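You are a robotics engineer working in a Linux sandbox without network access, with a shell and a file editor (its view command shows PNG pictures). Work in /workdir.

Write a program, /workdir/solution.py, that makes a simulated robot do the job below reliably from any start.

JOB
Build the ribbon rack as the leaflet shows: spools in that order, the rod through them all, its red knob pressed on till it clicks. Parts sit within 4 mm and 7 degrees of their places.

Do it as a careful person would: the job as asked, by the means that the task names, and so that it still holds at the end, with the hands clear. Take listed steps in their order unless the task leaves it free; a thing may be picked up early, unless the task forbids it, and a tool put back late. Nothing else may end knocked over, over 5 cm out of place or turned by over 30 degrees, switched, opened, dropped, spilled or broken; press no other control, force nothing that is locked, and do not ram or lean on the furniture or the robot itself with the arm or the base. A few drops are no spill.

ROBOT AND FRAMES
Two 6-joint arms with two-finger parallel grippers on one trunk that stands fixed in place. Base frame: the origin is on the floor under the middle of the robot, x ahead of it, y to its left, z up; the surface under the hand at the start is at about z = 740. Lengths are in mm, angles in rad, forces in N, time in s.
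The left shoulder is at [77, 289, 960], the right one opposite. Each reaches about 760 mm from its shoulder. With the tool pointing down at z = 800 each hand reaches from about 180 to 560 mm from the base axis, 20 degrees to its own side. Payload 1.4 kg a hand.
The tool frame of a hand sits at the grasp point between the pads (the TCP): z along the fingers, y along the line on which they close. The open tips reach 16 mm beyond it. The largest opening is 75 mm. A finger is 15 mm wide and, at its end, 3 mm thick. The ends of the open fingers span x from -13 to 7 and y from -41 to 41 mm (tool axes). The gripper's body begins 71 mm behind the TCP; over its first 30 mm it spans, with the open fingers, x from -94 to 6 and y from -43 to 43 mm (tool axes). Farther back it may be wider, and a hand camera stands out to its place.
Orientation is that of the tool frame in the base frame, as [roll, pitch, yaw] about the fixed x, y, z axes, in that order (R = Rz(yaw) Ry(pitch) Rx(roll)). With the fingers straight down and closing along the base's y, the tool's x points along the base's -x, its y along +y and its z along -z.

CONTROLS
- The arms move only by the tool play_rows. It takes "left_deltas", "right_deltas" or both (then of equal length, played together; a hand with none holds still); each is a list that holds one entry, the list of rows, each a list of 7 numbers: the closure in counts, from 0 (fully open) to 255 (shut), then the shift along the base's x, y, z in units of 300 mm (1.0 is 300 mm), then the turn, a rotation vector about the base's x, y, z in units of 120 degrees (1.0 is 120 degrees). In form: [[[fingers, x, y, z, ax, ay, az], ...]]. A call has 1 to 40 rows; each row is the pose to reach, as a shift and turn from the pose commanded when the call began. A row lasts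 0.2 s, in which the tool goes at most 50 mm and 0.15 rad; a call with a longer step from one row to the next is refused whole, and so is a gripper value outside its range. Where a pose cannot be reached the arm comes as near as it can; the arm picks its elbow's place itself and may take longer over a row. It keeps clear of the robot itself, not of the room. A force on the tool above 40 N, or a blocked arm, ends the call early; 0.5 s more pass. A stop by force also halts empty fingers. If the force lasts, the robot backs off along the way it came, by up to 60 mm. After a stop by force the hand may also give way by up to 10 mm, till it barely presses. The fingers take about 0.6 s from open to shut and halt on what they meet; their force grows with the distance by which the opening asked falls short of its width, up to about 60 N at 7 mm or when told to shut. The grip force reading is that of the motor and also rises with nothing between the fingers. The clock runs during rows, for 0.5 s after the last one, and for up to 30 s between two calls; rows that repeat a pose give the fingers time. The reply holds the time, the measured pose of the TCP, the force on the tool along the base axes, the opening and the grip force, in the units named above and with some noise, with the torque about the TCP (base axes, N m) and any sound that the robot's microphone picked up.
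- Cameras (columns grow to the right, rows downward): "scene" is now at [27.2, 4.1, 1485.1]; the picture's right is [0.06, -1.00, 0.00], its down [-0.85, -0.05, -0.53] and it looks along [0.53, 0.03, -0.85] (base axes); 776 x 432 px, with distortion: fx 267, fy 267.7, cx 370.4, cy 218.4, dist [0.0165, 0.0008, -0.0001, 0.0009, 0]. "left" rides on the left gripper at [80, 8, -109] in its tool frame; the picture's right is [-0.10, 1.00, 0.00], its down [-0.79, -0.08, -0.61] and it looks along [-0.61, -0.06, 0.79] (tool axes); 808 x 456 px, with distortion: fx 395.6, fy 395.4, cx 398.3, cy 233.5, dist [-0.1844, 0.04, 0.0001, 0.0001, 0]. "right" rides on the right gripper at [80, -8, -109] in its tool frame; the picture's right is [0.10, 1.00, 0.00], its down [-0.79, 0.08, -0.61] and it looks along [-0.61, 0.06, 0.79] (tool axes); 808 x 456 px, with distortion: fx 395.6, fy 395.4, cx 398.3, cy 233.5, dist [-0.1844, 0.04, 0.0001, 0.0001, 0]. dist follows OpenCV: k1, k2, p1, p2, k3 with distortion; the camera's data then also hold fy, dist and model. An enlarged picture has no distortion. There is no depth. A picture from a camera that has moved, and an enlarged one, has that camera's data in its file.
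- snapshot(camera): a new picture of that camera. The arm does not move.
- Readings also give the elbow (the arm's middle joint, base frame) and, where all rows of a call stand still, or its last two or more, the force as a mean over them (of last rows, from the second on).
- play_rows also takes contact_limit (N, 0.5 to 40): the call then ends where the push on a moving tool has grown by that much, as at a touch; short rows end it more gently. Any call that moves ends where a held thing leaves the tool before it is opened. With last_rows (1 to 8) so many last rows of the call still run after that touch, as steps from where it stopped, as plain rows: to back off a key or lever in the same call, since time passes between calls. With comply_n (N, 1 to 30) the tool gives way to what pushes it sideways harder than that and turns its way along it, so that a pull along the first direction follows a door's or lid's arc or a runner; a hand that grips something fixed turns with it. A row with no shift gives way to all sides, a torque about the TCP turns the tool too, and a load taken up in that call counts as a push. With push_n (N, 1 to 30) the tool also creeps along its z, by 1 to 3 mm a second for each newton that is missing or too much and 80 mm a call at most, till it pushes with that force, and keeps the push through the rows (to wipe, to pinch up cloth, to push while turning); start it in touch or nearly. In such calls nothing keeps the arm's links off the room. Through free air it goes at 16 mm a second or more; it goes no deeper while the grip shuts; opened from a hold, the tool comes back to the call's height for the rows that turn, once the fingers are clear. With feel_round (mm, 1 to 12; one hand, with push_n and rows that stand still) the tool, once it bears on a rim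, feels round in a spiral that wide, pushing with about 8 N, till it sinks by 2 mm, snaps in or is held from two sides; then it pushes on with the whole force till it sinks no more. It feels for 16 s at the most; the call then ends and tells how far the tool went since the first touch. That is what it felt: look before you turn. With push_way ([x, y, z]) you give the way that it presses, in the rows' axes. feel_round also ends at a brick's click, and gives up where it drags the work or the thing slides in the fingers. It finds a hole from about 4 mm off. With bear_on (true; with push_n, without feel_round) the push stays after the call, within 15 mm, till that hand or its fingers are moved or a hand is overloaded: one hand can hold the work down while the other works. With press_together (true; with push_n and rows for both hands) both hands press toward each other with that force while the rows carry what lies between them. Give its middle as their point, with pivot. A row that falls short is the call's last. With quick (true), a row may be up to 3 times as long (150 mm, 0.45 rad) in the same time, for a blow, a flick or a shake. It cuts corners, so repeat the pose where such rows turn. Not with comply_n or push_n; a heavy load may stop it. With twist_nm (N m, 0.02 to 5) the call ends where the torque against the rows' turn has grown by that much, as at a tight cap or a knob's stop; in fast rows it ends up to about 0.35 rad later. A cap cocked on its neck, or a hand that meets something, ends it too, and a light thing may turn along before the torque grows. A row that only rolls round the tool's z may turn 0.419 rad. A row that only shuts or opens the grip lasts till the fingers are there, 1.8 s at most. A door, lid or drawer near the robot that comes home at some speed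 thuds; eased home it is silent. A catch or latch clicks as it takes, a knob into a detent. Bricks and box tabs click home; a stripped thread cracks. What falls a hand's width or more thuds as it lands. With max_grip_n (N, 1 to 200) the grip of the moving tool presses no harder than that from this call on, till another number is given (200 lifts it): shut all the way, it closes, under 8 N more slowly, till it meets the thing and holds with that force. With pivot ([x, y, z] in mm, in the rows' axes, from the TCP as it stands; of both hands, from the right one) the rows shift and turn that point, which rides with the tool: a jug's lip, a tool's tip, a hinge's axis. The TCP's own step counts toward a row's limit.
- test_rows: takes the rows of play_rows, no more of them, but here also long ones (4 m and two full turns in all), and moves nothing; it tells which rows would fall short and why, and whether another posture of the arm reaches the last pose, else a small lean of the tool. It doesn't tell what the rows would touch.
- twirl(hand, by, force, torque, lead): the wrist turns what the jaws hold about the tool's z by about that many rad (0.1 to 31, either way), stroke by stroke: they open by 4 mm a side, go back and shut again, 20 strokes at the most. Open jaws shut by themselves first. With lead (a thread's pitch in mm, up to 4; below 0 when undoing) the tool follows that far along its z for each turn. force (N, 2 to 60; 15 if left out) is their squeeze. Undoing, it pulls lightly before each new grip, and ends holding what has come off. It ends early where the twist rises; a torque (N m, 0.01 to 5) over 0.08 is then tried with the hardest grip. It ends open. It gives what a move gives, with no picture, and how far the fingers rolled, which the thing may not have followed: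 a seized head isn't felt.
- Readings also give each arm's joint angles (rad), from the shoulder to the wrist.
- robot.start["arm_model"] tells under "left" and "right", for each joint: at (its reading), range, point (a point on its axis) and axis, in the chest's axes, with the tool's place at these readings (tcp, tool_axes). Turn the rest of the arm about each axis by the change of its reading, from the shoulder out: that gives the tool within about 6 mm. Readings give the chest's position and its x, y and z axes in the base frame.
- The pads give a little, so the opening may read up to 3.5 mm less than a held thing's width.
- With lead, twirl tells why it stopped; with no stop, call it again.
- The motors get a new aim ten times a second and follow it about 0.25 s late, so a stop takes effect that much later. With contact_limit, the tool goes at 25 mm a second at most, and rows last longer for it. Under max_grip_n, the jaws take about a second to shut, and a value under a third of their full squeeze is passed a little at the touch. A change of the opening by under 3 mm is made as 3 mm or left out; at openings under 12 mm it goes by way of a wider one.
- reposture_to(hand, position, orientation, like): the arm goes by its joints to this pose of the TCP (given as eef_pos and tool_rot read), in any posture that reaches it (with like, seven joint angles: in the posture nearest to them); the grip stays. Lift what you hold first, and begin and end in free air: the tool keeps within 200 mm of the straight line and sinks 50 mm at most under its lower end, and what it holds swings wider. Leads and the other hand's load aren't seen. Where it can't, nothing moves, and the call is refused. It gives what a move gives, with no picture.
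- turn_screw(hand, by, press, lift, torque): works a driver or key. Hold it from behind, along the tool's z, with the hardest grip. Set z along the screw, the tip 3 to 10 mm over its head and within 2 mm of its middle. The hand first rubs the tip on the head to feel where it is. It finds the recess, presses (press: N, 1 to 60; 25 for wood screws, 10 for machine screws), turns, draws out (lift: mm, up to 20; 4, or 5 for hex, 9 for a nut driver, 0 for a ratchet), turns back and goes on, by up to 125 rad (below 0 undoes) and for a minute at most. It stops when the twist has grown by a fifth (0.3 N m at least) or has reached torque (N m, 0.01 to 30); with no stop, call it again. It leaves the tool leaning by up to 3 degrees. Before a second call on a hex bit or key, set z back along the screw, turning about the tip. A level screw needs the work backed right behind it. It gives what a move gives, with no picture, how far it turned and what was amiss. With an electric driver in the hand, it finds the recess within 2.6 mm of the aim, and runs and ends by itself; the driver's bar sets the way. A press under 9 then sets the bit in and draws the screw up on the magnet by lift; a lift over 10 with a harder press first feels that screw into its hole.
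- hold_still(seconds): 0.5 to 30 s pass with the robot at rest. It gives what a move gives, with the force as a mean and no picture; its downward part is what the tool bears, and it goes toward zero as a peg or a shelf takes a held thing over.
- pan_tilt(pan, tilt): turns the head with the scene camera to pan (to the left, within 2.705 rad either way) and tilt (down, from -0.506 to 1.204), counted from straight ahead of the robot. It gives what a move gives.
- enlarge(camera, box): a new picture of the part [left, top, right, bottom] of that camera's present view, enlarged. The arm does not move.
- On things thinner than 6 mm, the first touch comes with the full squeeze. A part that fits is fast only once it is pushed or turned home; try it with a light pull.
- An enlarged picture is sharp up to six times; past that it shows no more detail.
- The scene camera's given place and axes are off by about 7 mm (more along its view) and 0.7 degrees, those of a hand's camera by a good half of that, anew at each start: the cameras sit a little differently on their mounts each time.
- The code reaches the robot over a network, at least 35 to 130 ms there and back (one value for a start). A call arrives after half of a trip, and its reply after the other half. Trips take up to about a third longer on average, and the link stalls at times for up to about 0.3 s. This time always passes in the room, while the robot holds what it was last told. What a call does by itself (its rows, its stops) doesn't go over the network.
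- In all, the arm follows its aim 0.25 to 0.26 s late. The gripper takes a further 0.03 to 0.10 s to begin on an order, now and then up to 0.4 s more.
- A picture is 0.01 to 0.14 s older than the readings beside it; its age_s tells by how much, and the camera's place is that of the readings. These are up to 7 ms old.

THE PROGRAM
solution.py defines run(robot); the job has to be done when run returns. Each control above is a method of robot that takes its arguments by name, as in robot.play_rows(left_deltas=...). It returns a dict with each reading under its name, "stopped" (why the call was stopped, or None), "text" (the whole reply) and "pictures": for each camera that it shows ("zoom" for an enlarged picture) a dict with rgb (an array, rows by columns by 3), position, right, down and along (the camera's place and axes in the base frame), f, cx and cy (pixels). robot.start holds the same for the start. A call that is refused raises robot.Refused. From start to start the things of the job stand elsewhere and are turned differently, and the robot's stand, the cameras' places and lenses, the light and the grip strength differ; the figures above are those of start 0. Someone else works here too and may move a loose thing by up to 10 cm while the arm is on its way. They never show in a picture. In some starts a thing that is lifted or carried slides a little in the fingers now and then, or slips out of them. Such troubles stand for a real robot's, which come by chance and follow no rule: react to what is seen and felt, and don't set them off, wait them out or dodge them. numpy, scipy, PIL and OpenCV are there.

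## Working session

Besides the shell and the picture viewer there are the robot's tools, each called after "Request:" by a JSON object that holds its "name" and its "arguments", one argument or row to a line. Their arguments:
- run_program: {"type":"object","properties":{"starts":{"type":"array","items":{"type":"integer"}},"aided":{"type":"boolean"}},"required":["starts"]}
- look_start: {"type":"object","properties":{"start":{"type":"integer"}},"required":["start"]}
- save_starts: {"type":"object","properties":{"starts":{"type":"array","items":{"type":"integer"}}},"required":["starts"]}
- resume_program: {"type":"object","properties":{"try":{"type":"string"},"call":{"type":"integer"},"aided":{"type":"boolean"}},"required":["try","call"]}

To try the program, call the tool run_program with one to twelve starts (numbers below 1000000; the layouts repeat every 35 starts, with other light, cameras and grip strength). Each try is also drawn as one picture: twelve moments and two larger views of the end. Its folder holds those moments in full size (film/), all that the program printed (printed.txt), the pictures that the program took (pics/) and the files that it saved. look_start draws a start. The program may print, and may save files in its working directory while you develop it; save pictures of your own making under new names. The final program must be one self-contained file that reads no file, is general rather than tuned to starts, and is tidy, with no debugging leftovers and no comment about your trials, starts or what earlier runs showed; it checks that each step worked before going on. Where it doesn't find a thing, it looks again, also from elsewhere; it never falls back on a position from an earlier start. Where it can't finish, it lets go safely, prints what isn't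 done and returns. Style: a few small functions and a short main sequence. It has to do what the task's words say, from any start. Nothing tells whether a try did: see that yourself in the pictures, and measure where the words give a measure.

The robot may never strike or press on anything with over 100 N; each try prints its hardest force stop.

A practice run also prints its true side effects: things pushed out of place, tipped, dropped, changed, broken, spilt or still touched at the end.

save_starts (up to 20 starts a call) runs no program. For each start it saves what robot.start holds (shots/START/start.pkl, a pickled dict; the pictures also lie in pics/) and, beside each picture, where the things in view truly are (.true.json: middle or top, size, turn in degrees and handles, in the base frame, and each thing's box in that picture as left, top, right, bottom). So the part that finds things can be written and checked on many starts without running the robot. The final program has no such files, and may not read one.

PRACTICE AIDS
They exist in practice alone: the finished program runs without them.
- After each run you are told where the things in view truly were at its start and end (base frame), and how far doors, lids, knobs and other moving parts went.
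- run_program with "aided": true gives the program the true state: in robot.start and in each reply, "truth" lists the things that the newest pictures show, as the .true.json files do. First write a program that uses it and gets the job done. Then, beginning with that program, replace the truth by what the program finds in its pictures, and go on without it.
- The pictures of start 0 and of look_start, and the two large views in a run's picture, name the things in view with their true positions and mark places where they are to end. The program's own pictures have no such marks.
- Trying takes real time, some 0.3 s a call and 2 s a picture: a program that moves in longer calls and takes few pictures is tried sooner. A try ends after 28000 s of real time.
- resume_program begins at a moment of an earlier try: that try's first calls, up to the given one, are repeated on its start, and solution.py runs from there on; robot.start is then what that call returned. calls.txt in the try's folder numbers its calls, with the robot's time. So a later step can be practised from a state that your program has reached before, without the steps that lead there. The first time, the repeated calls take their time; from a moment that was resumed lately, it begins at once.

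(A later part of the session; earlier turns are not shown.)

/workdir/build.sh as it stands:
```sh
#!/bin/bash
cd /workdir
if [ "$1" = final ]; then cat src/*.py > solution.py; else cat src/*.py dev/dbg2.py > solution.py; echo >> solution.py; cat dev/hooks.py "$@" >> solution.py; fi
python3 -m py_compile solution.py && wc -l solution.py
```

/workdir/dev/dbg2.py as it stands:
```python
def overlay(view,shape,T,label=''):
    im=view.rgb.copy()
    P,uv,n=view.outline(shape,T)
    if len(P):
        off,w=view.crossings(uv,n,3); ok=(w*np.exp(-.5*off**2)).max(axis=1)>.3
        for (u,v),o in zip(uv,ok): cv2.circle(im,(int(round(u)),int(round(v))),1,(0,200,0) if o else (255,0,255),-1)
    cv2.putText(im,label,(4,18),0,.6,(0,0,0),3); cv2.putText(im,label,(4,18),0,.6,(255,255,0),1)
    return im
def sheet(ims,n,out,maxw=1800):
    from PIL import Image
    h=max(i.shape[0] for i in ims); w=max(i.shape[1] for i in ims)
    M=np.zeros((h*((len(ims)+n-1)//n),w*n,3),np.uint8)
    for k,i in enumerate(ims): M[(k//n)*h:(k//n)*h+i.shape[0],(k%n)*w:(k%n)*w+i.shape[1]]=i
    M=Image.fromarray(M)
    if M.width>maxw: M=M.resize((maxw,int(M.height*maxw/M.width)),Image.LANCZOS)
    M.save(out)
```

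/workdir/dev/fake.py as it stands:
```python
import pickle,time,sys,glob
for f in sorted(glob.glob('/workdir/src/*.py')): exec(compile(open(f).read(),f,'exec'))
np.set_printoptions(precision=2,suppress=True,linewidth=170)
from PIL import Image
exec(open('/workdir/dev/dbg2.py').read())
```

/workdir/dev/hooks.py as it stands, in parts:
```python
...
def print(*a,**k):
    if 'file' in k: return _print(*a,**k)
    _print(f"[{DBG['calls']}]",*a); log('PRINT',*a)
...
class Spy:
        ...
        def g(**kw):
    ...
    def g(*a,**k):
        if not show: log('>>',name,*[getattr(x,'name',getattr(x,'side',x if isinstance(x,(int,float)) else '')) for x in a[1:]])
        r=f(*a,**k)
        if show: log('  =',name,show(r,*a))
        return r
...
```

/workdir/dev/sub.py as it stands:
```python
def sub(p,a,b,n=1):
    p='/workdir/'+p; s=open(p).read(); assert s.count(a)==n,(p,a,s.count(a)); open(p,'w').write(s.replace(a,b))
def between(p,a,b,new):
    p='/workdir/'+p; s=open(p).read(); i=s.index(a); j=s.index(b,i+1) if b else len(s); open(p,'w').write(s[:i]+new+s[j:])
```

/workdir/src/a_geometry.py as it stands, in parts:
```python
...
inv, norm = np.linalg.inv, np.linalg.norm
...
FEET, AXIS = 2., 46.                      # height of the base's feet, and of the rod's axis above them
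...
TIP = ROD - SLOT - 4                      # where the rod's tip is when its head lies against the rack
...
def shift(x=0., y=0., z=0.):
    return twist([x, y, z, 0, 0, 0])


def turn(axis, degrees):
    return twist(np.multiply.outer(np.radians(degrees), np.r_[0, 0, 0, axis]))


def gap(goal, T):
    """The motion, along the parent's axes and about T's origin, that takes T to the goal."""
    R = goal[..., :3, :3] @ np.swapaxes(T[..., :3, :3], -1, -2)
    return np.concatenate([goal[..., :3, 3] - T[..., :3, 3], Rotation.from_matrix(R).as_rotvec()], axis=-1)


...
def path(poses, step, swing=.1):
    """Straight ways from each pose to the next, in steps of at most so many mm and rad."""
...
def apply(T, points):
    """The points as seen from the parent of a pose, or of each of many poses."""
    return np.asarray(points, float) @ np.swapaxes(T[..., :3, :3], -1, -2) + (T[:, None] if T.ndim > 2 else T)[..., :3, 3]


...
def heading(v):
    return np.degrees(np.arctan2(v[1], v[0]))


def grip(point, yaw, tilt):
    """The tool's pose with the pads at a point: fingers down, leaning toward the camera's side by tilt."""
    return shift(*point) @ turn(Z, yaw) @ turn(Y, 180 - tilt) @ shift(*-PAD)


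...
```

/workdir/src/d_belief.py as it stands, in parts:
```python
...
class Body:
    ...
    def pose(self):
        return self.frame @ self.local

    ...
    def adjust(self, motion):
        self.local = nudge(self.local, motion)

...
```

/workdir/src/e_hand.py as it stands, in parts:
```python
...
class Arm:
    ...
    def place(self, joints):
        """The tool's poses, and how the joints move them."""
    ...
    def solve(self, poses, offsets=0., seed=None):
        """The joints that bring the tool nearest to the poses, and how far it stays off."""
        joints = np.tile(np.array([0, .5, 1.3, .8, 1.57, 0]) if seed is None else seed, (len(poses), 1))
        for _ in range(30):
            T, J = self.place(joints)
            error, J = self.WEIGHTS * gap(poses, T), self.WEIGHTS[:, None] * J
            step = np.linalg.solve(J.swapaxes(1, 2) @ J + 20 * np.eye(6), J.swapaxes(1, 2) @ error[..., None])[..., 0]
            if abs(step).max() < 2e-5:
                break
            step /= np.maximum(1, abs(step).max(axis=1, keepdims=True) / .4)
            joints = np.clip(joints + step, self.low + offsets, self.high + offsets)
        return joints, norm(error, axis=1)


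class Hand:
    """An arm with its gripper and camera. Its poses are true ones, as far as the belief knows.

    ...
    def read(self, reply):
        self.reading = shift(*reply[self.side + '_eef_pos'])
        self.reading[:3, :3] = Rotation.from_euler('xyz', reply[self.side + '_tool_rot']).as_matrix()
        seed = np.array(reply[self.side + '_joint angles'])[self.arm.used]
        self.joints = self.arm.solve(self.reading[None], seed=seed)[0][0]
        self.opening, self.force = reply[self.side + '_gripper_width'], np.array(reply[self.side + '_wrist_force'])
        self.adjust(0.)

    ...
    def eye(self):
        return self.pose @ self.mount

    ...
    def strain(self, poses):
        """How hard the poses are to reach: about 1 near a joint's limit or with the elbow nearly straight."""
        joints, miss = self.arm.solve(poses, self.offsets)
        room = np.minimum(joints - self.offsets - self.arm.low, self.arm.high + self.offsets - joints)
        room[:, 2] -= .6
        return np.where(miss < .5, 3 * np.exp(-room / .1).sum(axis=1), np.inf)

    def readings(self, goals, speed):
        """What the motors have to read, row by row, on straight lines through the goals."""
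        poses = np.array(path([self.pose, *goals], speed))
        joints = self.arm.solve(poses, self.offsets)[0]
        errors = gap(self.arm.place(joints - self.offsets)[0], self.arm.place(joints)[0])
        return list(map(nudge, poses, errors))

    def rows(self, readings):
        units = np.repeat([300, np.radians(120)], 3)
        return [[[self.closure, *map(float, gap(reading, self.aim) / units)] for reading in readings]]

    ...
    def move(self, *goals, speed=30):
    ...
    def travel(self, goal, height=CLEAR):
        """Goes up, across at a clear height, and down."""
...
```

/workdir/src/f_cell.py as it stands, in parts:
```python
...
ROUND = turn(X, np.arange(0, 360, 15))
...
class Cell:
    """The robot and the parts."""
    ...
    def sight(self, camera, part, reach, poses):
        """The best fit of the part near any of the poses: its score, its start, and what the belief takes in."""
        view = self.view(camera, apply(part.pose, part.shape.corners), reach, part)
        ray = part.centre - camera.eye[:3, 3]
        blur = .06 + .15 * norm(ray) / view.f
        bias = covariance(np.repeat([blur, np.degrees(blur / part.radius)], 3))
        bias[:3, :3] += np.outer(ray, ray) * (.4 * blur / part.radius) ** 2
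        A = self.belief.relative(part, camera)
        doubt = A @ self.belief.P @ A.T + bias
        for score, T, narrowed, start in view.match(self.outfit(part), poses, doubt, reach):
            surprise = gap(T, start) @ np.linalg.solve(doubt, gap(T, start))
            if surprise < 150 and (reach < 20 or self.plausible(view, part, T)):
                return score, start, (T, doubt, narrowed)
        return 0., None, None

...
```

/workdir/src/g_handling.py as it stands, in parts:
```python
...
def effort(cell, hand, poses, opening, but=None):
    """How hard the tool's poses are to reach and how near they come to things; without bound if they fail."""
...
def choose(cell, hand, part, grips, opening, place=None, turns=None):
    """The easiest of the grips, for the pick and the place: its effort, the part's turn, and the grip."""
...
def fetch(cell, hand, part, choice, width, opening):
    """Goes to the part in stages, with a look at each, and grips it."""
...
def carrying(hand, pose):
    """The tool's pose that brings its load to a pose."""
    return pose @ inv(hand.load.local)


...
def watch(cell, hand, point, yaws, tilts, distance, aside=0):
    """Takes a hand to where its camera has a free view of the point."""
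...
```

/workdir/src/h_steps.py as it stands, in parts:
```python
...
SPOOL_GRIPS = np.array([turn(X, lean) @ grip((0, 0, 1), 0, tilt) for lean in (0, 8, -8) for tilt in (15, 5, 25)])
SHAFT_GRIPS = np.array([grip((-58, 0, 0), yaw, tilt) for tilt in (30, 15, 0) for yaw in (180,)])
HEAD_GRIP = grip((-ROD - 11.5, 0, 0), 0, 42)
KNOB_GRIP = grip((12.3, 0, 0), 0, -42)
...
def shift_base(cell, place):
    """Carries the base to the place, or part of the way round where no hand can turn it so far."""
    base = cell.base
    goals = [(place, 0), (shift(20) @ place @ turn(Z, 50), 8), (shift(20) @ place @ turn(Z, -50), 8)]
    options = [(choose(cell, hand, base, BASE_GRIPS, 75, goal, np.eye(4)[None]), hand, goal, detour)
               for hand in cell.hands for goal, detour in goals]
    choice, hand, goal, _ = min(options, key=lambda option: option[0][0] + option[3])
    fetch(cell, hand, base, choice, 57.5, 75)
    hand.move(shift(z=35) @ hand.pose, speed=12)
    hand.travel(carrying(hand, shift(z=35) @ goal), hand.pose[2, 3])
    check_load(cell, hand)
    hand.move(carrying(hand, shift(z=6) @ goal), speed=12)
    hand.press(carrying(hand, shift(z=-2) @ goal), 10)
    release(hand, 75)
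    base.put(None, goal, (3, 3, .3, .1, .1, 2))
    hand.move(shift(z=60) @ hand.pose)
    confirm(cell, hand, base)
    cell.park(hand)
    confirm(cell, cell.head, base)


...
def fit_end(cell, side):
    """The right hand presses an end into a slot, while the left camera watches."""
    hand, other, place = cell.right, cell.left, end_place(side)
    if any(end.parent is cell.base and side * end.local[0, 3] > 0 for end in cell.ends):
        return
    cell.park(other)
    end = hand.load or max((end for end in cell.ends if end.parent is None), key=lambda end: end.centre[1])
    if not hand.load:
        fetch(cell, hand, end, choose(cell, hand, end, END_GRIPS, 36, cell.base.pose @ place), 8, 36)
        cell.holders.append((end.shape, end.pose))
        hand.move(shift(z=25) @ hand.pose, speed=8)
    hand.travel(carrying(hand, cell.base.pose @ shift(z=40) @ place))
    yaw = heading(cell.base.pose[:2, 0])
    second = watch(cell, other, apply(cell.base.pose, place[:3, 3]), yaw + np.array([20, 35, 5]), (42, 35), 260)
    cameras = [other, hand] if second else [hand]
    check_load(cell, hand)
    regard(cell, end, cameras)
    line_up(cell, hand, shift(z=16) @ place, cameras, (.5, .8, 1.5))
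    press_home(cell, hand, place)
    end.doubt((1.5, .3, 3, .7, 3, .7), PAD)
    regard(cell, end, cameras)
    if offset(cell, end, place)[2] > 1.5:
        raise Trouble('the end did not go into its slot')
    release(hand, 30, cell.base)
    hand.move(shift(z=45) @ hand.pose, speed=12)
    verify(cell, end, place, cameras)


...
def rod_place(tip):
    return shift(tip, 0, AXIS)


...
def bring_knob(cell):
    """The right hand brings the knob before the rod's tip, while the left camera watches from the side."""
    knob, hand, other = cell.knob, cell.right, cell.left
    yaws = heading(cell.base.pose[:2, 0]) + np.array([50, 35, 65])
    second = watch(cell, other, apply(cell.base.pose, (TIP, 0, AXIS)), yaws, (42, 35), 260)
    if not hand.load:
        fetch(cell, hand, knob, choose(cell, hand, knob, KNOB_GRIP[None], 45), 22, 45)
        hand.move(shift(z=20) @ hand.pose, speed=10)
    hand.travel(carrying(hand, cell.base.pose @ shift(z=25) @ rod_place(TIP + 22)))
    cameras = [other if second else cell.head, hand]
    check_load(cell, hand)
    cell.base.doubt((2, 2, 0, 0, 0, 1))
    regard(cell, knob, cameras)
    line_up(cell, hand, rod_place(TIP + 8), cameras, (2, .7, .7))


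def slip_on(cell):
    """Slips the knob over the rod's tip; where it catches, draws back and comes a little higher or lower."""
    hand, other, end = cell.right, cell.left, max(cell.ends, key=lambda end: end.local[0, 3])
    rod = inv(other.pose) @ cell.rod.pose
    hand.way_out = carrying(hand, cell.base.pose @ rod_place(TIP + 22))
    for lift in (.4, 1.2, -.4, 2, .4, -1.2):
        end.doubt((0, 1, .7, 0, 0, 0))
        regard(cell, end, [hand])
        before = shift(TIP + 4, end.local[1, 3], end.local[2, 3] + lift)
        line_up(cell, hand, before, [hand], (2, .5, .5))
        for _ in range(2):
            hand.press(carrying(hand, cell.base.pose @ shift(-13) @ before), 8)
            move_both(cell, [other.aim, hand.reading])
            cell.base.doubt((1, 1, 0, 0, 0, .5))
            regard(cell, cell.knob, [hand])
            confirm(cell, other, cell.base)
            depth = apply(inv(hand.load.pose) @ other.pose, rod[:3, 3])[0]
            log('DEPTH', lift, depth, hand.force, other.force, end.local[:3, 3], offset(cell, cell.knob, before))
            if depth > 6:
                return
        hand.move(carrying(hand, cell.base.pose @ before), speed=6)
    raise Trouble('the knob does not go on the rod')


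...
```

Request:
{"name": "run_program", "arguments": {
  "starts": [15,28,32,27],
  "aided": true
}}

```text
start 15: the program ran to its end; ended at 572 s after 513 calls; force stops 0; side effects: none; picture: runs/037_start15/film.png
truly, at the start (base frame, mm): ribbon rack base middle [572.0, 16.0, 759.0], turned 26.0 degrees; red ribbon spool middle [573.0, 221.0, 773.0], turned -8.0 degrees; yellow ribbon spool middle [458.0, 339.0, 773.0], turned -8.0 degrees; teal ribbon spool middle [587.0, 320.0, 773.0], turned -8.0 degrees; purple ribbon spool middle [444.0, 240.0, 773.0], turned -8.0 degrees; white rack end middle [595.0, -260.0, 781.0], turned -99.0 degrees; white rack end middle [586.0, -319.0, 781.0], turned -99.0 degrees; wooden ribbon rod middle [448.0, -291.0, 760.0], turned -96.0 degrees; red end knob middle [527.0, -370.0, 754.0], turned -99.0 degrees; ribbon spool tray middle [515.0, 280.0, 749.0], turned -98.0 degrees; ribbon rod tray middle [517.0, -303.0, 748.0], turned -99.0 degrees
truly, at the end (base frame, mm): ribbon rack base middle [447.0, 11.0, 759.0], turned -80.0 degrees; red ribbon spool middle [440.0, 53.0, 787.0], turned 10.0 degrees; yellow ribbon spool middle [445.0, 26.0, 788.0], turned 10.0 degrees; teal ribbon spool middle [450.0, -2.0, 788.0], turned 10.0 degrees; purple ribbon spool middle [454.0, -30.0, 787.0], turned -170.0 degrees; white rack end middle [457.0, -47.0, 781.0], turned -80.0 degrees; white rack end middle [437.0, 69.0, 781.0], turned -80.0 degrees; wooden ribbon rod middle [447.0, 12.0, 787.0], turned -170.0 degrees; red end knob middle [460.0, -62.0, 787.0], turned -170.0 degrees; ribbon rod tray middle [517.0, -303.0, 748.0], turned -99.0 degrees; ribbon spool tray middle [515.0, 280.0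, 749.0], turned -98.0 degrees
[410] Trouble: the left arm did not get through.
[512] VERDICT good [0.7 1.3 1.2 1.  1.  1.1 0.3 0.3]

start 28: the program ran to its end; ended at 615 s after 546 calls; force stops 0; side effects: none; picture: runs/037_start28/film.png
truly, at the start (base frame, mm): ribbon rack base middle [396.0, 89.0, 759.0], turned -7.0 degrees; red ribbon spool middle [415.0, 325.0, 773.0], turned -6.0 degrees; yellow ribbon spool middle [295.0, 437.0, 773.0], turned -6.0 degrees; teal ribbon spool middle [424.0, 424.0, 773.0], turned -6.0 degrees; purple ribbon spool middle [285.0, 337.0, 773.0], turned -6.0 degrees; white rack end middle [439.0, -140.0, 781.0], turned -80.0 degrees; white rack end middle [450.0, -199.0, 781.0], turned -80.0 degrees; wooden ribbon rod middle [311.0, -219.0, 760.0], turned -77.0 degrees; red end knob middle [411.0, -267.0, 754.0], turned -80.0 degrees; ribbon spool tray middle [355.0, 381.0, 749.0], turned -96.0 degrees; ribbon rod tray middle [380.0, -207.0, 748.0], turned -80.0 degrees; roller handle middle [590.0, -161.0, 765.0], turned -90.0 degrees; iron type holder middle [590.0, 340.0, 750.0], turned -90.0 degrees
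truly, at the end (base frame, mm): ribbon rack base middle [412.0, 52.0, 759.0], turned -80.0 degrees; red ribbon spool middle [405.0, 93.0, 787.0], turned 10.0 degrees; yellow ribbon spool middle [410.0, 66.0, 787.0], turned 10.0 degrees; teal ribbon spool middle [414.0, 37.0, 787.0], turned -170.0 degrees; purple ribbon spool middle [419.0, 11.0, 787.0], turned -170.0 degrees; white rack end middle [422.0, -6.0, 781.0], turned -80.0 degrees; white rack end middle [402.0, 110.0, 781.0], turned -80.0 degrees; wooden ribbon rod middle [412.0, 53.0, 787.0], turned -170.0 degrees; red end knob middle [426.0, -22.0, 787.0], turned -169.0 degrees; ribbon spool tray middle [355.0, 381.0, 749.0], turned -96.0 degrees; ribbon rod tray middle [380.0, -207.0, 748.0], turned -80.0 degrees; iron type holder middle [590.0, 340.0, 750.0], turned -90.0 degrees
[440] Trouble: the left arm did not get through.
[545] VERDICT good [1.  0.7 1.3 1.  1.  1.6 0.3 0.3]

start 32: the program ran to its end; ended at 541 s after 425 calls; force stops 0; side effects: none; picture: runs/037_start32/film.png
truly, at the start (base frame, mm): ribbon rack base middle [387.0, 48.0, 759.0], turned 107.0 degrees; red ribbon spool middle [407.0, 253.0, 773.0], turned -1.0 degrees; yellow ribbon spool middle [279.0, 356.0, 773.0], turned -1.0 degrees; teal ribbon spool middle [409.0, 353.0, 773.0], turned -1.0 degrees; purple ribbon spool middle [277.0, 256.0, 773.0], turned -1.0 degrees; white rack end middle [459.0, -230.0, 781.0], turned -106.0 degrees; white rack end middle [443.0, -288.0, 781.0], turned -106.0 degrees; wooden ribbon rod middle [310.0, -246.0, 760.0], turned -102.0 degrees; red end knob middle [379.0, -332.0, 754.0], turned -106.0 degrees; ribbon spool tray middle [343.0, 304.0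, 749.0], turned -91.0 degrees; ribbon rod tray middle [377.0, -264.0, 748.0], turned -106.0 degrees; iron type holder middle [590.0, 290.0, 750.0], turned -90.0 degrees; roller handle middle [590.0, -211.0, 765.0], turned -90.0 degrees
truly, at the end (base frame, mm): ribbon rack base middle [419.0, 16.0, 759.0], turned -80.0 degrees; red ribbon spool middle [412.0, 57.0, 788.0], turned 10.0 degrees; yellow ribbon spool middle [417.0, 29.0, 788.0], turned -170.0 degrees; teal ribbon spool middle [422.0, 2.0, 787.0], turned 10.0 degrees; purple ribbon spool middle [427.0, -27.0, 787.0], turned -170.0 degrees; white rack end middle [430.0, -43.0, 781.0], turned -80.0 degrees; white rack end middle [409.0, 74.0, 781.0], turned -80.0 degrees; wooden ribbon rod middle [310.0, -244.0, 760.0], turned 165.0 degrees; red end knob middle [379.0, -332.0, 754.0], turned -106.0 degrees; ribbon spool tray middle [343.0, 304.0, 749.0], turned -91.0 degrees; ribbon rod tray middle [377.0, -264.0, 748.0], turned -106.0 degrees
[62] Trouble: the right arm did not get through.
[65] Trouble: the right arm did not get through.
[370] Trouble: the left arm did not get through.
[385] Trouble: the left arm did not get through.
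[400] Trouble: the left arm did not get through.
[415] Trouble: the left arm did not get through.
[415] Not done: rod, knob, last look.
[424] VERDICT BAD [  1.    1.1   0.7   1.5 284.1 281.7   1.2   0.3]

start 27: the program ran to its end; ended at 93 s after 82 calls; force stops 0; side effects: none; picture: runs/037_start27/film.png
truly, at the start (base frame, mm): ribbon rack base middle [481.0, 24.0, 759.0], turned 60.0 degrees; red ribbon spool middle [480.0, 247.0, 773.0], turned 4.0 degrees; yellow ribbon spool middle [343.0, 337.0, 773.0], turned 4.0 degrees; teal ribbon spool middle [472.0, 347.0, 773.0], turned 4.0 degrees; purple ribbon spool middle [350.0, 237.0, 773.0], turned 4.0 degrees; white rack end middle [475.0, -227.0, 781.0], turned -93.0 degrees; white rack end middle [472.0, -287.0, 781.0], turned -93.0 degrees; wooden ribbon rod middle [333.0, -275.0, 760.0], turned -89.0 degrees; red end knob middle [420.0, -344.0, 754.0], turned -93.0 degrees; ribbon rod tray middle [403.0, -278.0, 748.0], turned -93.0 degrees; ribbon spool tray middle [411.0, 292.0, 749.0], turned -86.0 degrees; roller handle middle [640.0, -211.0, 765.0], turned -90.0 degrees; iron type holder middle [640.0, 290.0, 750.0], turned -90.0 degrees
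truly, at the end (base frame, mm): ribbon rack base middle [481.0, 24.0, 759.0], turned 60.0 degrees; red ribbon spool middle [480.0, 247.0, 773.0], turned 4.0 degrees; yellow ribbon spool middle [343.0, 337.0, 773.0], turned 4.0 degrees; teal ribbon spool middle [472.0, 347.0, 773.0], turned 4.0 degrees; purple ribbon spool middle [350.0, 237.0, 773.0], turned 4.0 degrees; white rack end middle [475.0, -227.0, 781.0], turned -93.0 degrees; white rack end middle [472.0, -287.0, 781.0], turned -93.0 degrees; wooden ribbon rod middle [333.0, -275.0, 760.0], turned -89.0 degrees; red end knob middle [420.0, -344.0, 754.0], turned -93.0 degrees; ribbon rod tray middle [403.0, -278.0, 748.0], turned -93.0 degrees; ribbon spool tray middle [411.0, 292.0, 749.0], turned -86.0 degrees
[48] Trouble: the left arm did not get through.
[51] Trouble: the left arm did not get through.
[54] Trouble: the left arm did not get through.
[57] Trouble: the left arm did not get through.
[57] Not done: set the base, first end, second end, spool 1, spool 2, spool 3, spool 4, rod, knob, last look.
[60] Trouble: the left arm did not get through.
[63] Trouble: the left arm did not get through.
[66] Trouble: the left arm did not get through.
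[81] VERDICT BAD [260.9 350.9 311.5 233.4 333.8 444.8 201.3 260.7]
```

```bash
cd /workdir && for r in 15 28 32 27; do echo == $r; grep -B3 "PRINT Trouble" runs/037_start$r/log.txt | grep -v ">> recover" | head -14 | cut -c1-330; done; grep -h DEPTH runs/037*/log.txt | cut -c1-200
```

```text
== 15
[409 462s] >> fit_knob
[409 462s] >> bring_knob
[410 464s]    SHORT left [-42.6 -33.1  32.5   0.5   0.   17.5] left hand out of reach, approached as far as the arm can: row 10 (row 10: the arm would meet the other arm; short by 23.0 mm and 0.105 rad) | left joints allow a turn about the tool's z of: [0.0, -2.269]
[410 464s] PRINT Trouble: the left arm did not get through.
== 28
[439 490s] >> fit_knob
[439 490s] >> bring_knob
[440 493s]    SHORT left [-48.9 -35.5  38.9  -1.1  -1.5  20.6] left hand out of reach, approached as far as the arm can: row 9 (row 9: the arm would meet the other arm; short by 12.0 mm and 0.07 rad) | left joints allow a turn about the tool's z of: [0.0, -2.443]
[440 493s] PRINT Trouble: the left arm did not get through.
== 32
[57 84s]    call {'contact_limit': 10} F [[-1.7, -0.5, 1.5]]
[61 87s]  look 23 right base ok 0.66 0.66 [ 0.8  0.1  1.4  0.1 -0.2  0.2] chi 0
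[62 89s]    SHORT right [-175.  -509.3  102.     1.1   -1.7 -120.4] right hand out of reach, approached as far as the arm can: row 3 (row 3: joint 4 at its end (1 is at the shoulder); short by 9.0 mm and 0.0 rad) | right joints allow a turn about the tool's z of: [0.0, -1.047]
[62 89s] PRINT Trouble: the right arm did not get through.
--
[63 90s]    call {'contact_limit': 40} F [[1.5, 0.9, 0.3]]
[64 91s]    call {'contact_limit': 40} F [[0.1, 1.3, 0.1]]
[65 92s]    SHORT right [-174.6 -508.4   96.8    1.2   -0.8 -120.3] right hand out of reach, approached as far as the arm can: row 1 (row 1: joint 4 at its end (1 is at the shoulder); short by 6.0 mm and 0.0 rad) | right joints allow a turn about the tool's z of: [0.0, -1.047]
[65 92s] PRINT Trouble: the right arm did not get through.
--
[365 417s] >> fetch left rod  22 45
[369 425s]  look 177 left rod ok 0.73 0.27 [-3.2  0.4 -5.8  0.2  0.7 -0.4] chi 3
[370 426s]    SHORT left [-27.6 -23.8 -40.3   0.3   0.5  -0.4] left hand out of reach, approached as far as the arm can: row 1 (row 1: the arm would meet the other arm; short by 4.0 mm and 0.0 rad) | left joints allow a turn about the tool's z of: [0.0, -0.175]
[370 426s] PRINT Trouble: the left arm did not get through.
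== 27
[45 56s]  look 20 left base ok 0.77 0.37 [ 4.9 -1.9  7.   0.3 -0.5 -0.2] chi 7
[47 58s]  look 21 left base ok 0.67 0.67 [-18.1  10.2 -15.9   2.1   3.5  -0.1] chi 124
[48 62s]    SHORT left [ -2.2   2.5 -21.3   1.1   0.8   0.2] left joints allow a turn about the tool's z of: [0.349, -0.349]
[48 62s] PRINT Trouble: the left arm did not get through.
--
[49 63s]    call {'contact_limit': 40} F [[-2.3, 3.1, 22.7]]
[50 64s]    call {'contact_limit': 40} F [[-0.6, -0.4, -0.4]]
[51 65s]    SHORT left [-247.2  436.8  154.2  -19.4    7.5  -38.6] left hand out of reach, approached as far as the arm can: row 4 (row 4: joint 4 at its end (1 is at the shoulder); short by 26.0 mm and 0.0 rad) | left joints allow a turn about the tool's z of: [0.0, -0.349]
[51 65s] PRINT Trouble: the left arm did not get through.
--
[52 66s]    call {'contact_limit': 40} F [[2.5, -1.4, 0.8]]
[53 67s]    call {'contact_limit': 40} F [[0.4, -0.1, 0.8]]
[54 68s]    SHORT left [-245.6  435.9  150.4  -19.4    7.5  -38.6] left hand out of reach, approached as far as the arm can: row 1 (row 1: joint 4 at its end (1 is at the shoulder); short by 8.0 mm and 0.0 rad) | left joints allow a turn about the tool's z of: [0.0, -0.349]
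[54 68s] PRINT Trouble: the left arm did not get through.
[469 526s] DEPTH 0.4 5.904264106835342 [-1.7  0.   0.2] [ 0.7 -0.1  0.7] [59.1  0.4 45.8] [-10.4   0.2  -0.3   0.    0.    0. ]
[474 529s] DEPTH 0.4 6.532644231848479 [-0.2 -0.3 -0.2] [ 0.3 -0.7 -0.6] [59.1  0.4 45.8] [-10.8   0.4  -0.4   0.   -0.    0. ]
[508 569s] DEPTH 0.4 7.744526454351103 [ 1.  -0.6  0.7] [-0.2  0.5  0.5] [59.  -0.4 45.6] [-11.1  -0.5  -0.4  -0.    0.    0. ]
```

```bash
cd /workdir && grep -A1 ">> take_rod" runs/037_start*/log.txt runs/029_start*/log.txt | grep choose | cut -c1-150; grep choose runs/037_start27/log.txt | cut -c1-120; cat runs/037_start{15,28,32}/log.txt | grep " ok " | awk '{print $NF, $5, $6}' | sort -n -r | head -12 | tr '\n' ';'; echo; cat runs/037_start{15,28,32}/log.txt | grep -c " ok "; grep -h "look.*rod ok" runs/037_start15/log.txt | head -3
```

```text
runs/037_start15/log.txt-[334 379s]   = choose ('right', 0.33, 'z', array([ 1.,  5., -9.]), 'yaw', 81)
runs/037_start28/log.txt-[366 407s]   = choose ('right', 1.33, 'z', array([-1.,  5., -9.]), 'yaw', 101)
runs/037_start32/log.txt-[349 399s]   = choose ('right', 5.09, 'z', array([  1.,   2., -10.]), 'yaw', 74)
runs/029_start15/log.txt-[367 398s]   = choose ('right', 0.31, 'z', array([ 1.,  5., -9.]), 'yaw', 81)
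runs/029_start16/log.txt-[356 392s]   = choose ('right', 0.33, 'z', array([ 0.,  5., -9.]), 'yaw', 87)
runs/029_start18/log.txt-[338 394s]   = choose ('right', 0.43, 'z', array([-0.,  5., -9.]), 'yaw', 95)
runs/029_start21/log.txt-[345 370s]   = choose ('right', 0.32, 'z', array([ 0.,  5., -9.]), 'yaw', 90)
runs/029_start23/log.txt-[343 389s]   = choose ('right', 0.34, 'z', array([-0.,  5., -9.]), 'yaw', 94)
runs/029_start25/log.txt-[394 414s]   = choose ('right', 1.13, 'z', array([ -0.,   3., -10.]), 'yaw', 93)
runs/029_start26/log.txt-[309 371s]   = choose ('right', 0.3, 'z', array([ 0.,  5., -9.]), 'yaw', 89)
runs/029_start28/log.txt-[350 394s]   = choose ('right', 0.54, 'z', array([-1.,  5., -9.]), 'yaw', 100)
runs/029_start29/log.txt-[344 391s]   = choose ('right', 1.21, 'z', array([ -0.,   2., -10.]), 'yaw', 97)
runs/029_start31/log.txt-[395 435s]   = choose ('right', 0.3, 'z', array([-1.,  5., -9.]), 'yaw', 96)
runs/029_start32/log.txt-[310 366s]   = choose ('right', 0.41, 'z', array([ 1.,  5., -9.]), 'yaw', 74)
[41 49s]   = choose ('left', 7.63, 'z', array([  1.,   2., -10.]), 'yaw', 60)
[41 49s]   = choose ('left', 8.55, 'z', array([  1.,   2., -10.]), 'yaw', 60)
[41 49s]   = choose ('left', 6.76, 'z', array([ -0.,   0., -10.]), 'yaw', 60)
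[41 49s]   = choose ('right', inf, 'z', array([ -0.,   0., -10.]), 'yaw', 60)
[41 49s]   = choose ('right', 1.03, 'z', array([ 2.,  3., -9.]), 'yaw', 60)
[41 49s]   = choose ('right', inf, 'z', array([ -0.,   0., -10.]), 'yaw', 60)
62 right base;39 left purple;27 left base;26 left base;23 left base;15 left base;15 left base;14 right base;14 left base;13 left base;12 right base;12 left end;
701
[16 4s]  look 9 head rod ok 0.56 0.32 [20.8 39.6 -2.2 -2.3  0.4  2.5] chi 3
[17 4s]  look 10 head rod ok 0.79 0.55 [  0.8 -13.5   1.4  -0.1   0.   -1.4] chi 0
[338 384s]  look 164 right rod ok 0.90 0.57 [-3.4  2.1  0.1  0.3  0.1  0.5] chi 0
```

```bash
cd /workdir && cat > dev/state.py <<'E'
exec(open('/workdir/dev/fake.py').read())
def load(run,tag):
    S=pickle.load(open(sorted(glob.glob(f'/workdir/runs/{run}/states/*_{tag}.pkl'))[0],'rb'))
    class R: pass
    r=R(); r.start=dict(S['start']); r.start['pictures']={k:dict(p,rgb=np.zeros(p['rgb'],np.uint8)) for k,p in S['start']['pictures'].items()}
    s=Cell(r); m=s.belief.members; s.belief.P=S['P']; vars(s).update(S['extra'])
    for x,(v,p,l) in zip(m,S['members']):
        vars(x).update(v); x.parent=None if p is None else m[p]
        if isinstance(x,Hand): x.load=None if l is None else m[l]; x.adjust(0.)
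    s.spools=[m[i] for i in S['spools']]; s.holders=[(m[i].shape,T) for i,T in S['holders']]
    return s
E
cat > /tmp/t.py <<'E'
exec(open('/workdir/dev/state.py').read())
c=load('037_start32','fit_rod')
for p in c.parts: print(p.name,p.centre,round(heading(p.pose[:2,0])))
print([T[:3,3] for s,T in c.holders],np.degrees(c.right.offsets))
meeting = shift(340, -50, 900) @ turn(Z, -90)
G=np.array([grip((-58,0,0),180,t) for t in (42,35,30,15,0)])
best=min(c.rod.pose@ROUND,key=lambda T:-T[2,2])
print(effort(c,c.right,best@G,36,c.rod),effort(c,c.right,meeting@G,36,c.rod))
for P in (best@G,meeting@G): print(c.right.arm.solve(P,c.right.offsets)[0]-c.right.offsets)
E
python3 /tmp/t.py; grep -B6 -A3 "chi 62" runs/037_start*/log.txt | cut -c1-170;  grep -B3 -A2 "chi 39" runs/037_start*/log.txt | cut -c1-170
```

```text
base [421.93  17.57 759.04] -80
red spool [414.75  59.04 787.17] -79
yellow spool [419.65  31.24 787.03] -79
teal spool [424.75   4.37 786.99] -79
purple spool [430.   -24.71 786.77] -80
end [432.92 -40.38 780.76] -80
end [411.66  75.69 780.9 ] -79
rod [ 315.42 -245.19  756.22] -106
knob [ 384.43 -331.07  751.82] -28
[array([ 459.01, -224.46,  786.45]), array([ 443.21, -286.07,  786.59])] [-1.2   0.08  0.37 -0.07 -2.56 -0.2 ]
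[11.22 10.47  9.18  4.37  1.43] [0.07 0.06 0.06 0.21  inf]
[[-0.17  0.32  2.54  0.2   0.9  -1.46]
 [-0.09  0.28  2.54  0.21  1.03 -1.37]
 [-0.03  0.26  2.53  0.22  1.12 -1.31]
 [ 0.16  0.28  2.45  0.3   1.39 -1.15]
 [ 0.31  0.39  2.33  0.43  1.63 -1.  ]]
[[ 0.69  0.25  1.92  0.45  1.06 -0.75]
 [ 0.73  0.3   1.81  0.59  1.17 -0.75]
 [ 0.76  0.35  1.72  0.69  1.24 -0.75]
 [ 0.85  0.51  1.44  0.99  1.44 -0.72]
 [ 0.92  0.73  1.1   1.3   1.62 -0.67]]
runs/037_start28/log.txt-[134 154s]    grip right 7.5
runs/037_start28/log.txt-[138 164s]  look 61 right end ok 0.76 0.73 [ 0.5  0.1  2.1  0.8 -1.4  1.4] chi 2
runs/037_start28/log.txt-[138 164s]    SLID end [-1.4  0.  -1.7 -1.1 -1.5 -1.1]
runs/037_start28/log.txt-[139 164s]  look 62 left base ok 0.77 0.30 [-2.7 -0.9 -1.3  0.   0.1 -0.2] chi 1
runs/037_start28/log.txt-[140 164s]  look 63 left end ok 0.62 0.62 [-4.6 -1.5 -5.6 -1.9  4.2  0. ] chi 12
runs/037_start28/log.txt-[140 164s]    SLID end [-1.2  0.1  0.9  0.2  3.4 -0.1]
runs/037_start28/log.txt:[141 164s]  look 64 right base ok 0.76 0.26 [-1.1 -4.5 -1.3 -1.   0.3  0.2] chi 62
runs/037_start28/log.txt-[142 164s]  look 65 right end ok 0.70 0.70 [-0.   0.   0.   0.2  0.1  0.2] chi 2
runs/037_start28/log.txt-[143 168s]   = offset ('end', array([-0.3,  0.1,  0.8, -0. ,  0.1,  0.1]))
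runs/037_start28/log.txt-[144 168s]  look 66 left base ok 0.80 0.80 [ 0.2  0.5  0.5  0.1 -0.   0. ] chi 8
runs/037_start28/log.txt-[354 391s]  look 179 right base ok 0.81 0.81 [-0.1  0.  -0.1  0.   0.  -0. ] chi 2
runs/037_start28/log.txt-[355 391s]  look 180 right purple spool FAIL 0.00 0.00 [-1.2 -0.5  2.3 -0.3 -1.7 -0.6] chi 12
runs/037_start28/log.txt-[356 391s]  look 181 left base ok 0.67 0.67 [-0.9 -1.1  0.7 -0.1  0.1 -0.2] chi 2
runs/037_start28/log.txt:[357 391s]  look 182 left purple spool ok 0.54 0.54 [ 0.   0.2 -0.5 -0.7 -0.2 -0. ] chi 39
runs/037_start28/log.txt-[357 391s]   = offset ('purple spool', array([-0.6,  1.3, -1.2,  0.3,  0.1,  0.3]))
runs/037_start28/log.txt-[358 396s]    call {'contact_limit': 10} F [[1.5, -1.9, 0.7]]
```

```bash
cd /workdir && python3 - <<'E'
exec(open('dev/sub.py').read())
E_='src/e_hand.py'
between(E_,'        joints = np.tile(np.array([0, .5','        return joints, norm','''        joints = np.tile(np.array([0, .5, 1.3, .8, 1.57, 0]) if seed is None else seed, (len(poses), 1))
        low, high = self.low + offsets, self.high + offsets
        for _ in range(30):
            T, J = self.place(joints)
            error, J = self.WEIGHTS * gap(poses, T), self.WEIGHTS[:, None] * J
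            pull = np.einsum('nij,ni->nj', J, error)
            free = np.where(pull > 0, joints < high, joints > low)
            J = J * free[:, None]
            step = np.linalg.solve(J.swapaxes(1, 2) @ J + 20 * np.eye(6), (pull * free)[..., None])[..., 0]
            if abs(step).max() < 2e-5:
                break
            step /= np.maximum(1, abs(step).max(axis=1, keepdims=True) / .4)
            joints = np.clip(joints + step, low, high)
''')
between(E_,'        room = np.minimum(joints','        return np.where(miss','''        joints -= self.offsets
        room = np.minimum(joints - self.arm.low - (0, 0, .65, 0, 0, 0), self.arm.high - joints)
''')
between(E_,'        poses = np.array(path([self.pose','    def rows','''        joints = self.arm.solve(np.array(path([self.pose, *goals], speed)), self.offsets)[0]
        return list(self.arm.place(joints - self.offsets)[0])

''')
sub('src/f_cell.py','surprise < 150','surprise < 90')
H='src/h_steps.py'
sub(H,'turn(Z, 50), 8), (shift(20) @ place @ turn(Z, -50), 8)]','turn(Z, 50), 5), (shift(20) @ place @ turn(Z, -50), 5)]')
sub(H,"SHAFT_GRIPS = np.array([grip((-58, 0, 0), yaw, tilt) for tilt in (30, 15, 0) for yaw in (180,)])","SHAFT_GRIPS = np.array([grip((-58, 0, 0), 180, tilt) for tilt in (40, 35, 30)])")
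between(H,'    yaws = heading(cell.base.pose[:2, 0]) + np.array([50','    cameras = [other if second','''    if not hand.load:
        fetch(cell, hand, knob, choose(cell, hand, knob, KNOB_GRIP[None], 45), 22, 45)
        hand.move(shift(z=20) @ hand.pose, speed=10)
    hand.travel(carrying(hand, cell.base.pose @ shift(z=25) @ rod_place(TIP + 22)))
    yaws = heading(cell.base.pose[:2, 0]) + np.array([50, 35, 65])
    second = watch(cell, other, apply(cell.base.pose, (TIP, 0, AXIS)), yaws, (42, 35), 260)
''')
sub(H,"shift(-13) @ before","shift(-15) @ before")
E
cat > /tmp/t.py <<'E'
exec(open('/workdir/dev/state.py').read())
c=load('037_start27','set_base'); h=c.left
A=grip((481,24,767),60,0); G=grip((250,490,980),20,0)
ends=[A,shift(z=130)@A,G]
P=np.array(path(ends,30)); t=time.time(); q,m=h.arm.solve(P,h.offsets); print(time.time()-t)
T=h.arm.place(q)[0]
for a,b,x,y in zip(P,T,q-h.offsets,m): g=gap(b,a); print(x,round(y,1),g[:3],np.degrees(g[3:]))
E
python3 /tmp/t.py | head -16
```

```text
0.014571189880371094
[0.47 1.14 0.83 1.26 1.57 1.59] 0.0 [-0.  0. -0.] [0. 0. 0.]
[0.47 1.12 0.77 1.35 1.57 1.59] 0.0 [ 0. -0. -0.] [-0.  0.  0.]
[0.47 1.11 0.67 1.45 1.57 1.59] 0.0 [-0.  0.  0.] [-0. -0. -0.]
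[0.47 1.11 0.58 1.54 1.57 1.59] 1.6 [-0.66  0.36 -0.43] [-0.2  -0.32  0.05]
[0.47 1.15 0.4  1.54 1.57 1.59] 9.7 [ 27.8  -15.03   1.08] [-4.04 -7.46  0.01]
[0.44 0.96 0.73 1.54 1.57 1.51] 1.0 [-0.37  0.18 -0.31] [-0.12 -0.2   0.03]
[0.4  0.84 0.92 1.46 1.57 1.44] 0.0 [ 0. -0.  0.] [0. 0. 0.]
[0.36 0.74 1.09 1.41 1.57 1.36] 0.0 [ 0.  0. -0.] [0. 0. 0.]
[0.31 0.65 1.22 1.37 1.57 1.27] 0.0 [-0.  0. -0.] [ 0.  0. -0.]
[0.26 0.57 1.32 1.34 1.57 1.19] 0.0 [ 0. -0. -0.] [0. 0. 0.]
[0.21 0.49 1.41 1.32 1.57 1.09] 0.0 [0. 0. 0.] [-0. -0. -0.]
[0.15 0.42 1.49 1.31 1.57 1.  ] 0.0 [-0.  0.  0.] [-0. -0. -0.]
[0.09 0.36 1.55 1.31 1.57 0.9 ] 0.0 [0. 0. 0.] [ 0. -0. -0.]
[0.02 0.31 1.61 1.31 1.57 0.79] 0.0 [ 0. -0.  0.] [ 0.  0. -0.]
[-0.05  0.26  1.65  1.32  1.57  0.68] 0.0 [ 0.  0. -0.] [ 0. -0. -0.]
```

```bash
cd /workdir && python3 - <<'E'
exec(open('dev/sub.py').read())
E_='src/e_hand.py'
sub(E_,'''            J = J * free[:, None]
            step = np.linalg.solve(J.swapaxes(1, 2) @ J + 20 * np.eye(6), (pull * free)[..., None])[..., 0]
''','''            J, damping = J * free[:, None], np.multiply.outer(20 + 200 * norm(error, axis=1), np.eye(6))
            step = np.linalg.solve(J.swapaxes(1, 2) @ J + damping, (pull * free)[..., None])[..., 0]
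''')
sub(E_,'''            step /= np.maximum(1, abs(step).max(axis=1, keepdims=True) / .4)
''','')
sub(E_,"for _ in range(30):\n            T, J","for _ in range(40):\n            T, J")
E
python3 /tmp/t.py | head -9; cat > /tmp/t2.py <<'E'
exec(open('/workdir/dev/state.py').read())
c=load('037_start27','set_base'); h=c.left
rng=np.random.default_rng(0)
q=rng.uniform([-1.2,0,.6,-.5,.5,-2],[1.5,1.4,2.8,1.5,2.6,2],(3000,6)); P=h.arm.place(q)[0]; ok=(P[:,2,2]<-.5)&(P[:,2,3]>750)&(P[:,0,3]>150)
t=time.time(); s,m=h.arm.solve(P[ok]); print(ok.sum(),time.time()-t,(m>.5).sum(),(abs(s-q[ok]).max(axis=1)>.05).sum())
E
python3 /tmp/t2.py; ./build.sh
```

```text
0.0062100887298583984
[0.47 1.14 0.83 1.26 1.57 1.59] 0.0 [-0.  0. -0.] [-0. -0.  0.]
[0.47 1.12 0.77 1.35 1.57 1.59] 0.0 [-0.  0. -0.] [-0. -0.  0.]
[0.47 1.11 0.67 1.45 1.57 1.59] 0.0 [-0.  0. -0.] [-0. -0.  0.]
[0.47 1.11 0.58 1.54 1.57 1.59] 1.6 [-0.66  0.36 -0.43] [-0.2  -0.32  0.05]
[0.47 1.04 0.62 1.54 1.56 1.59] 8.9 [-3.52  1.9  -2.65] [-1.16 -1.8   0.26]
[0.44 0.96 0.73 1.54 1.57 1.51] 1.0 [-0.37  0.18 -0.31] [-0.12 -0.2   0.03]
[0.4  0.84 0.92 1.46 1.57 1.44] 0.0 [-0.  0. -0.] [-0. -0.  0.]
[0.36 0.74 1.09 1.41 1.57 1.36] 0.0 [-0.  0. -0.] [-0. -0.  0.]
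959 0.12567782402038574 10 10
1527 solution.py
```

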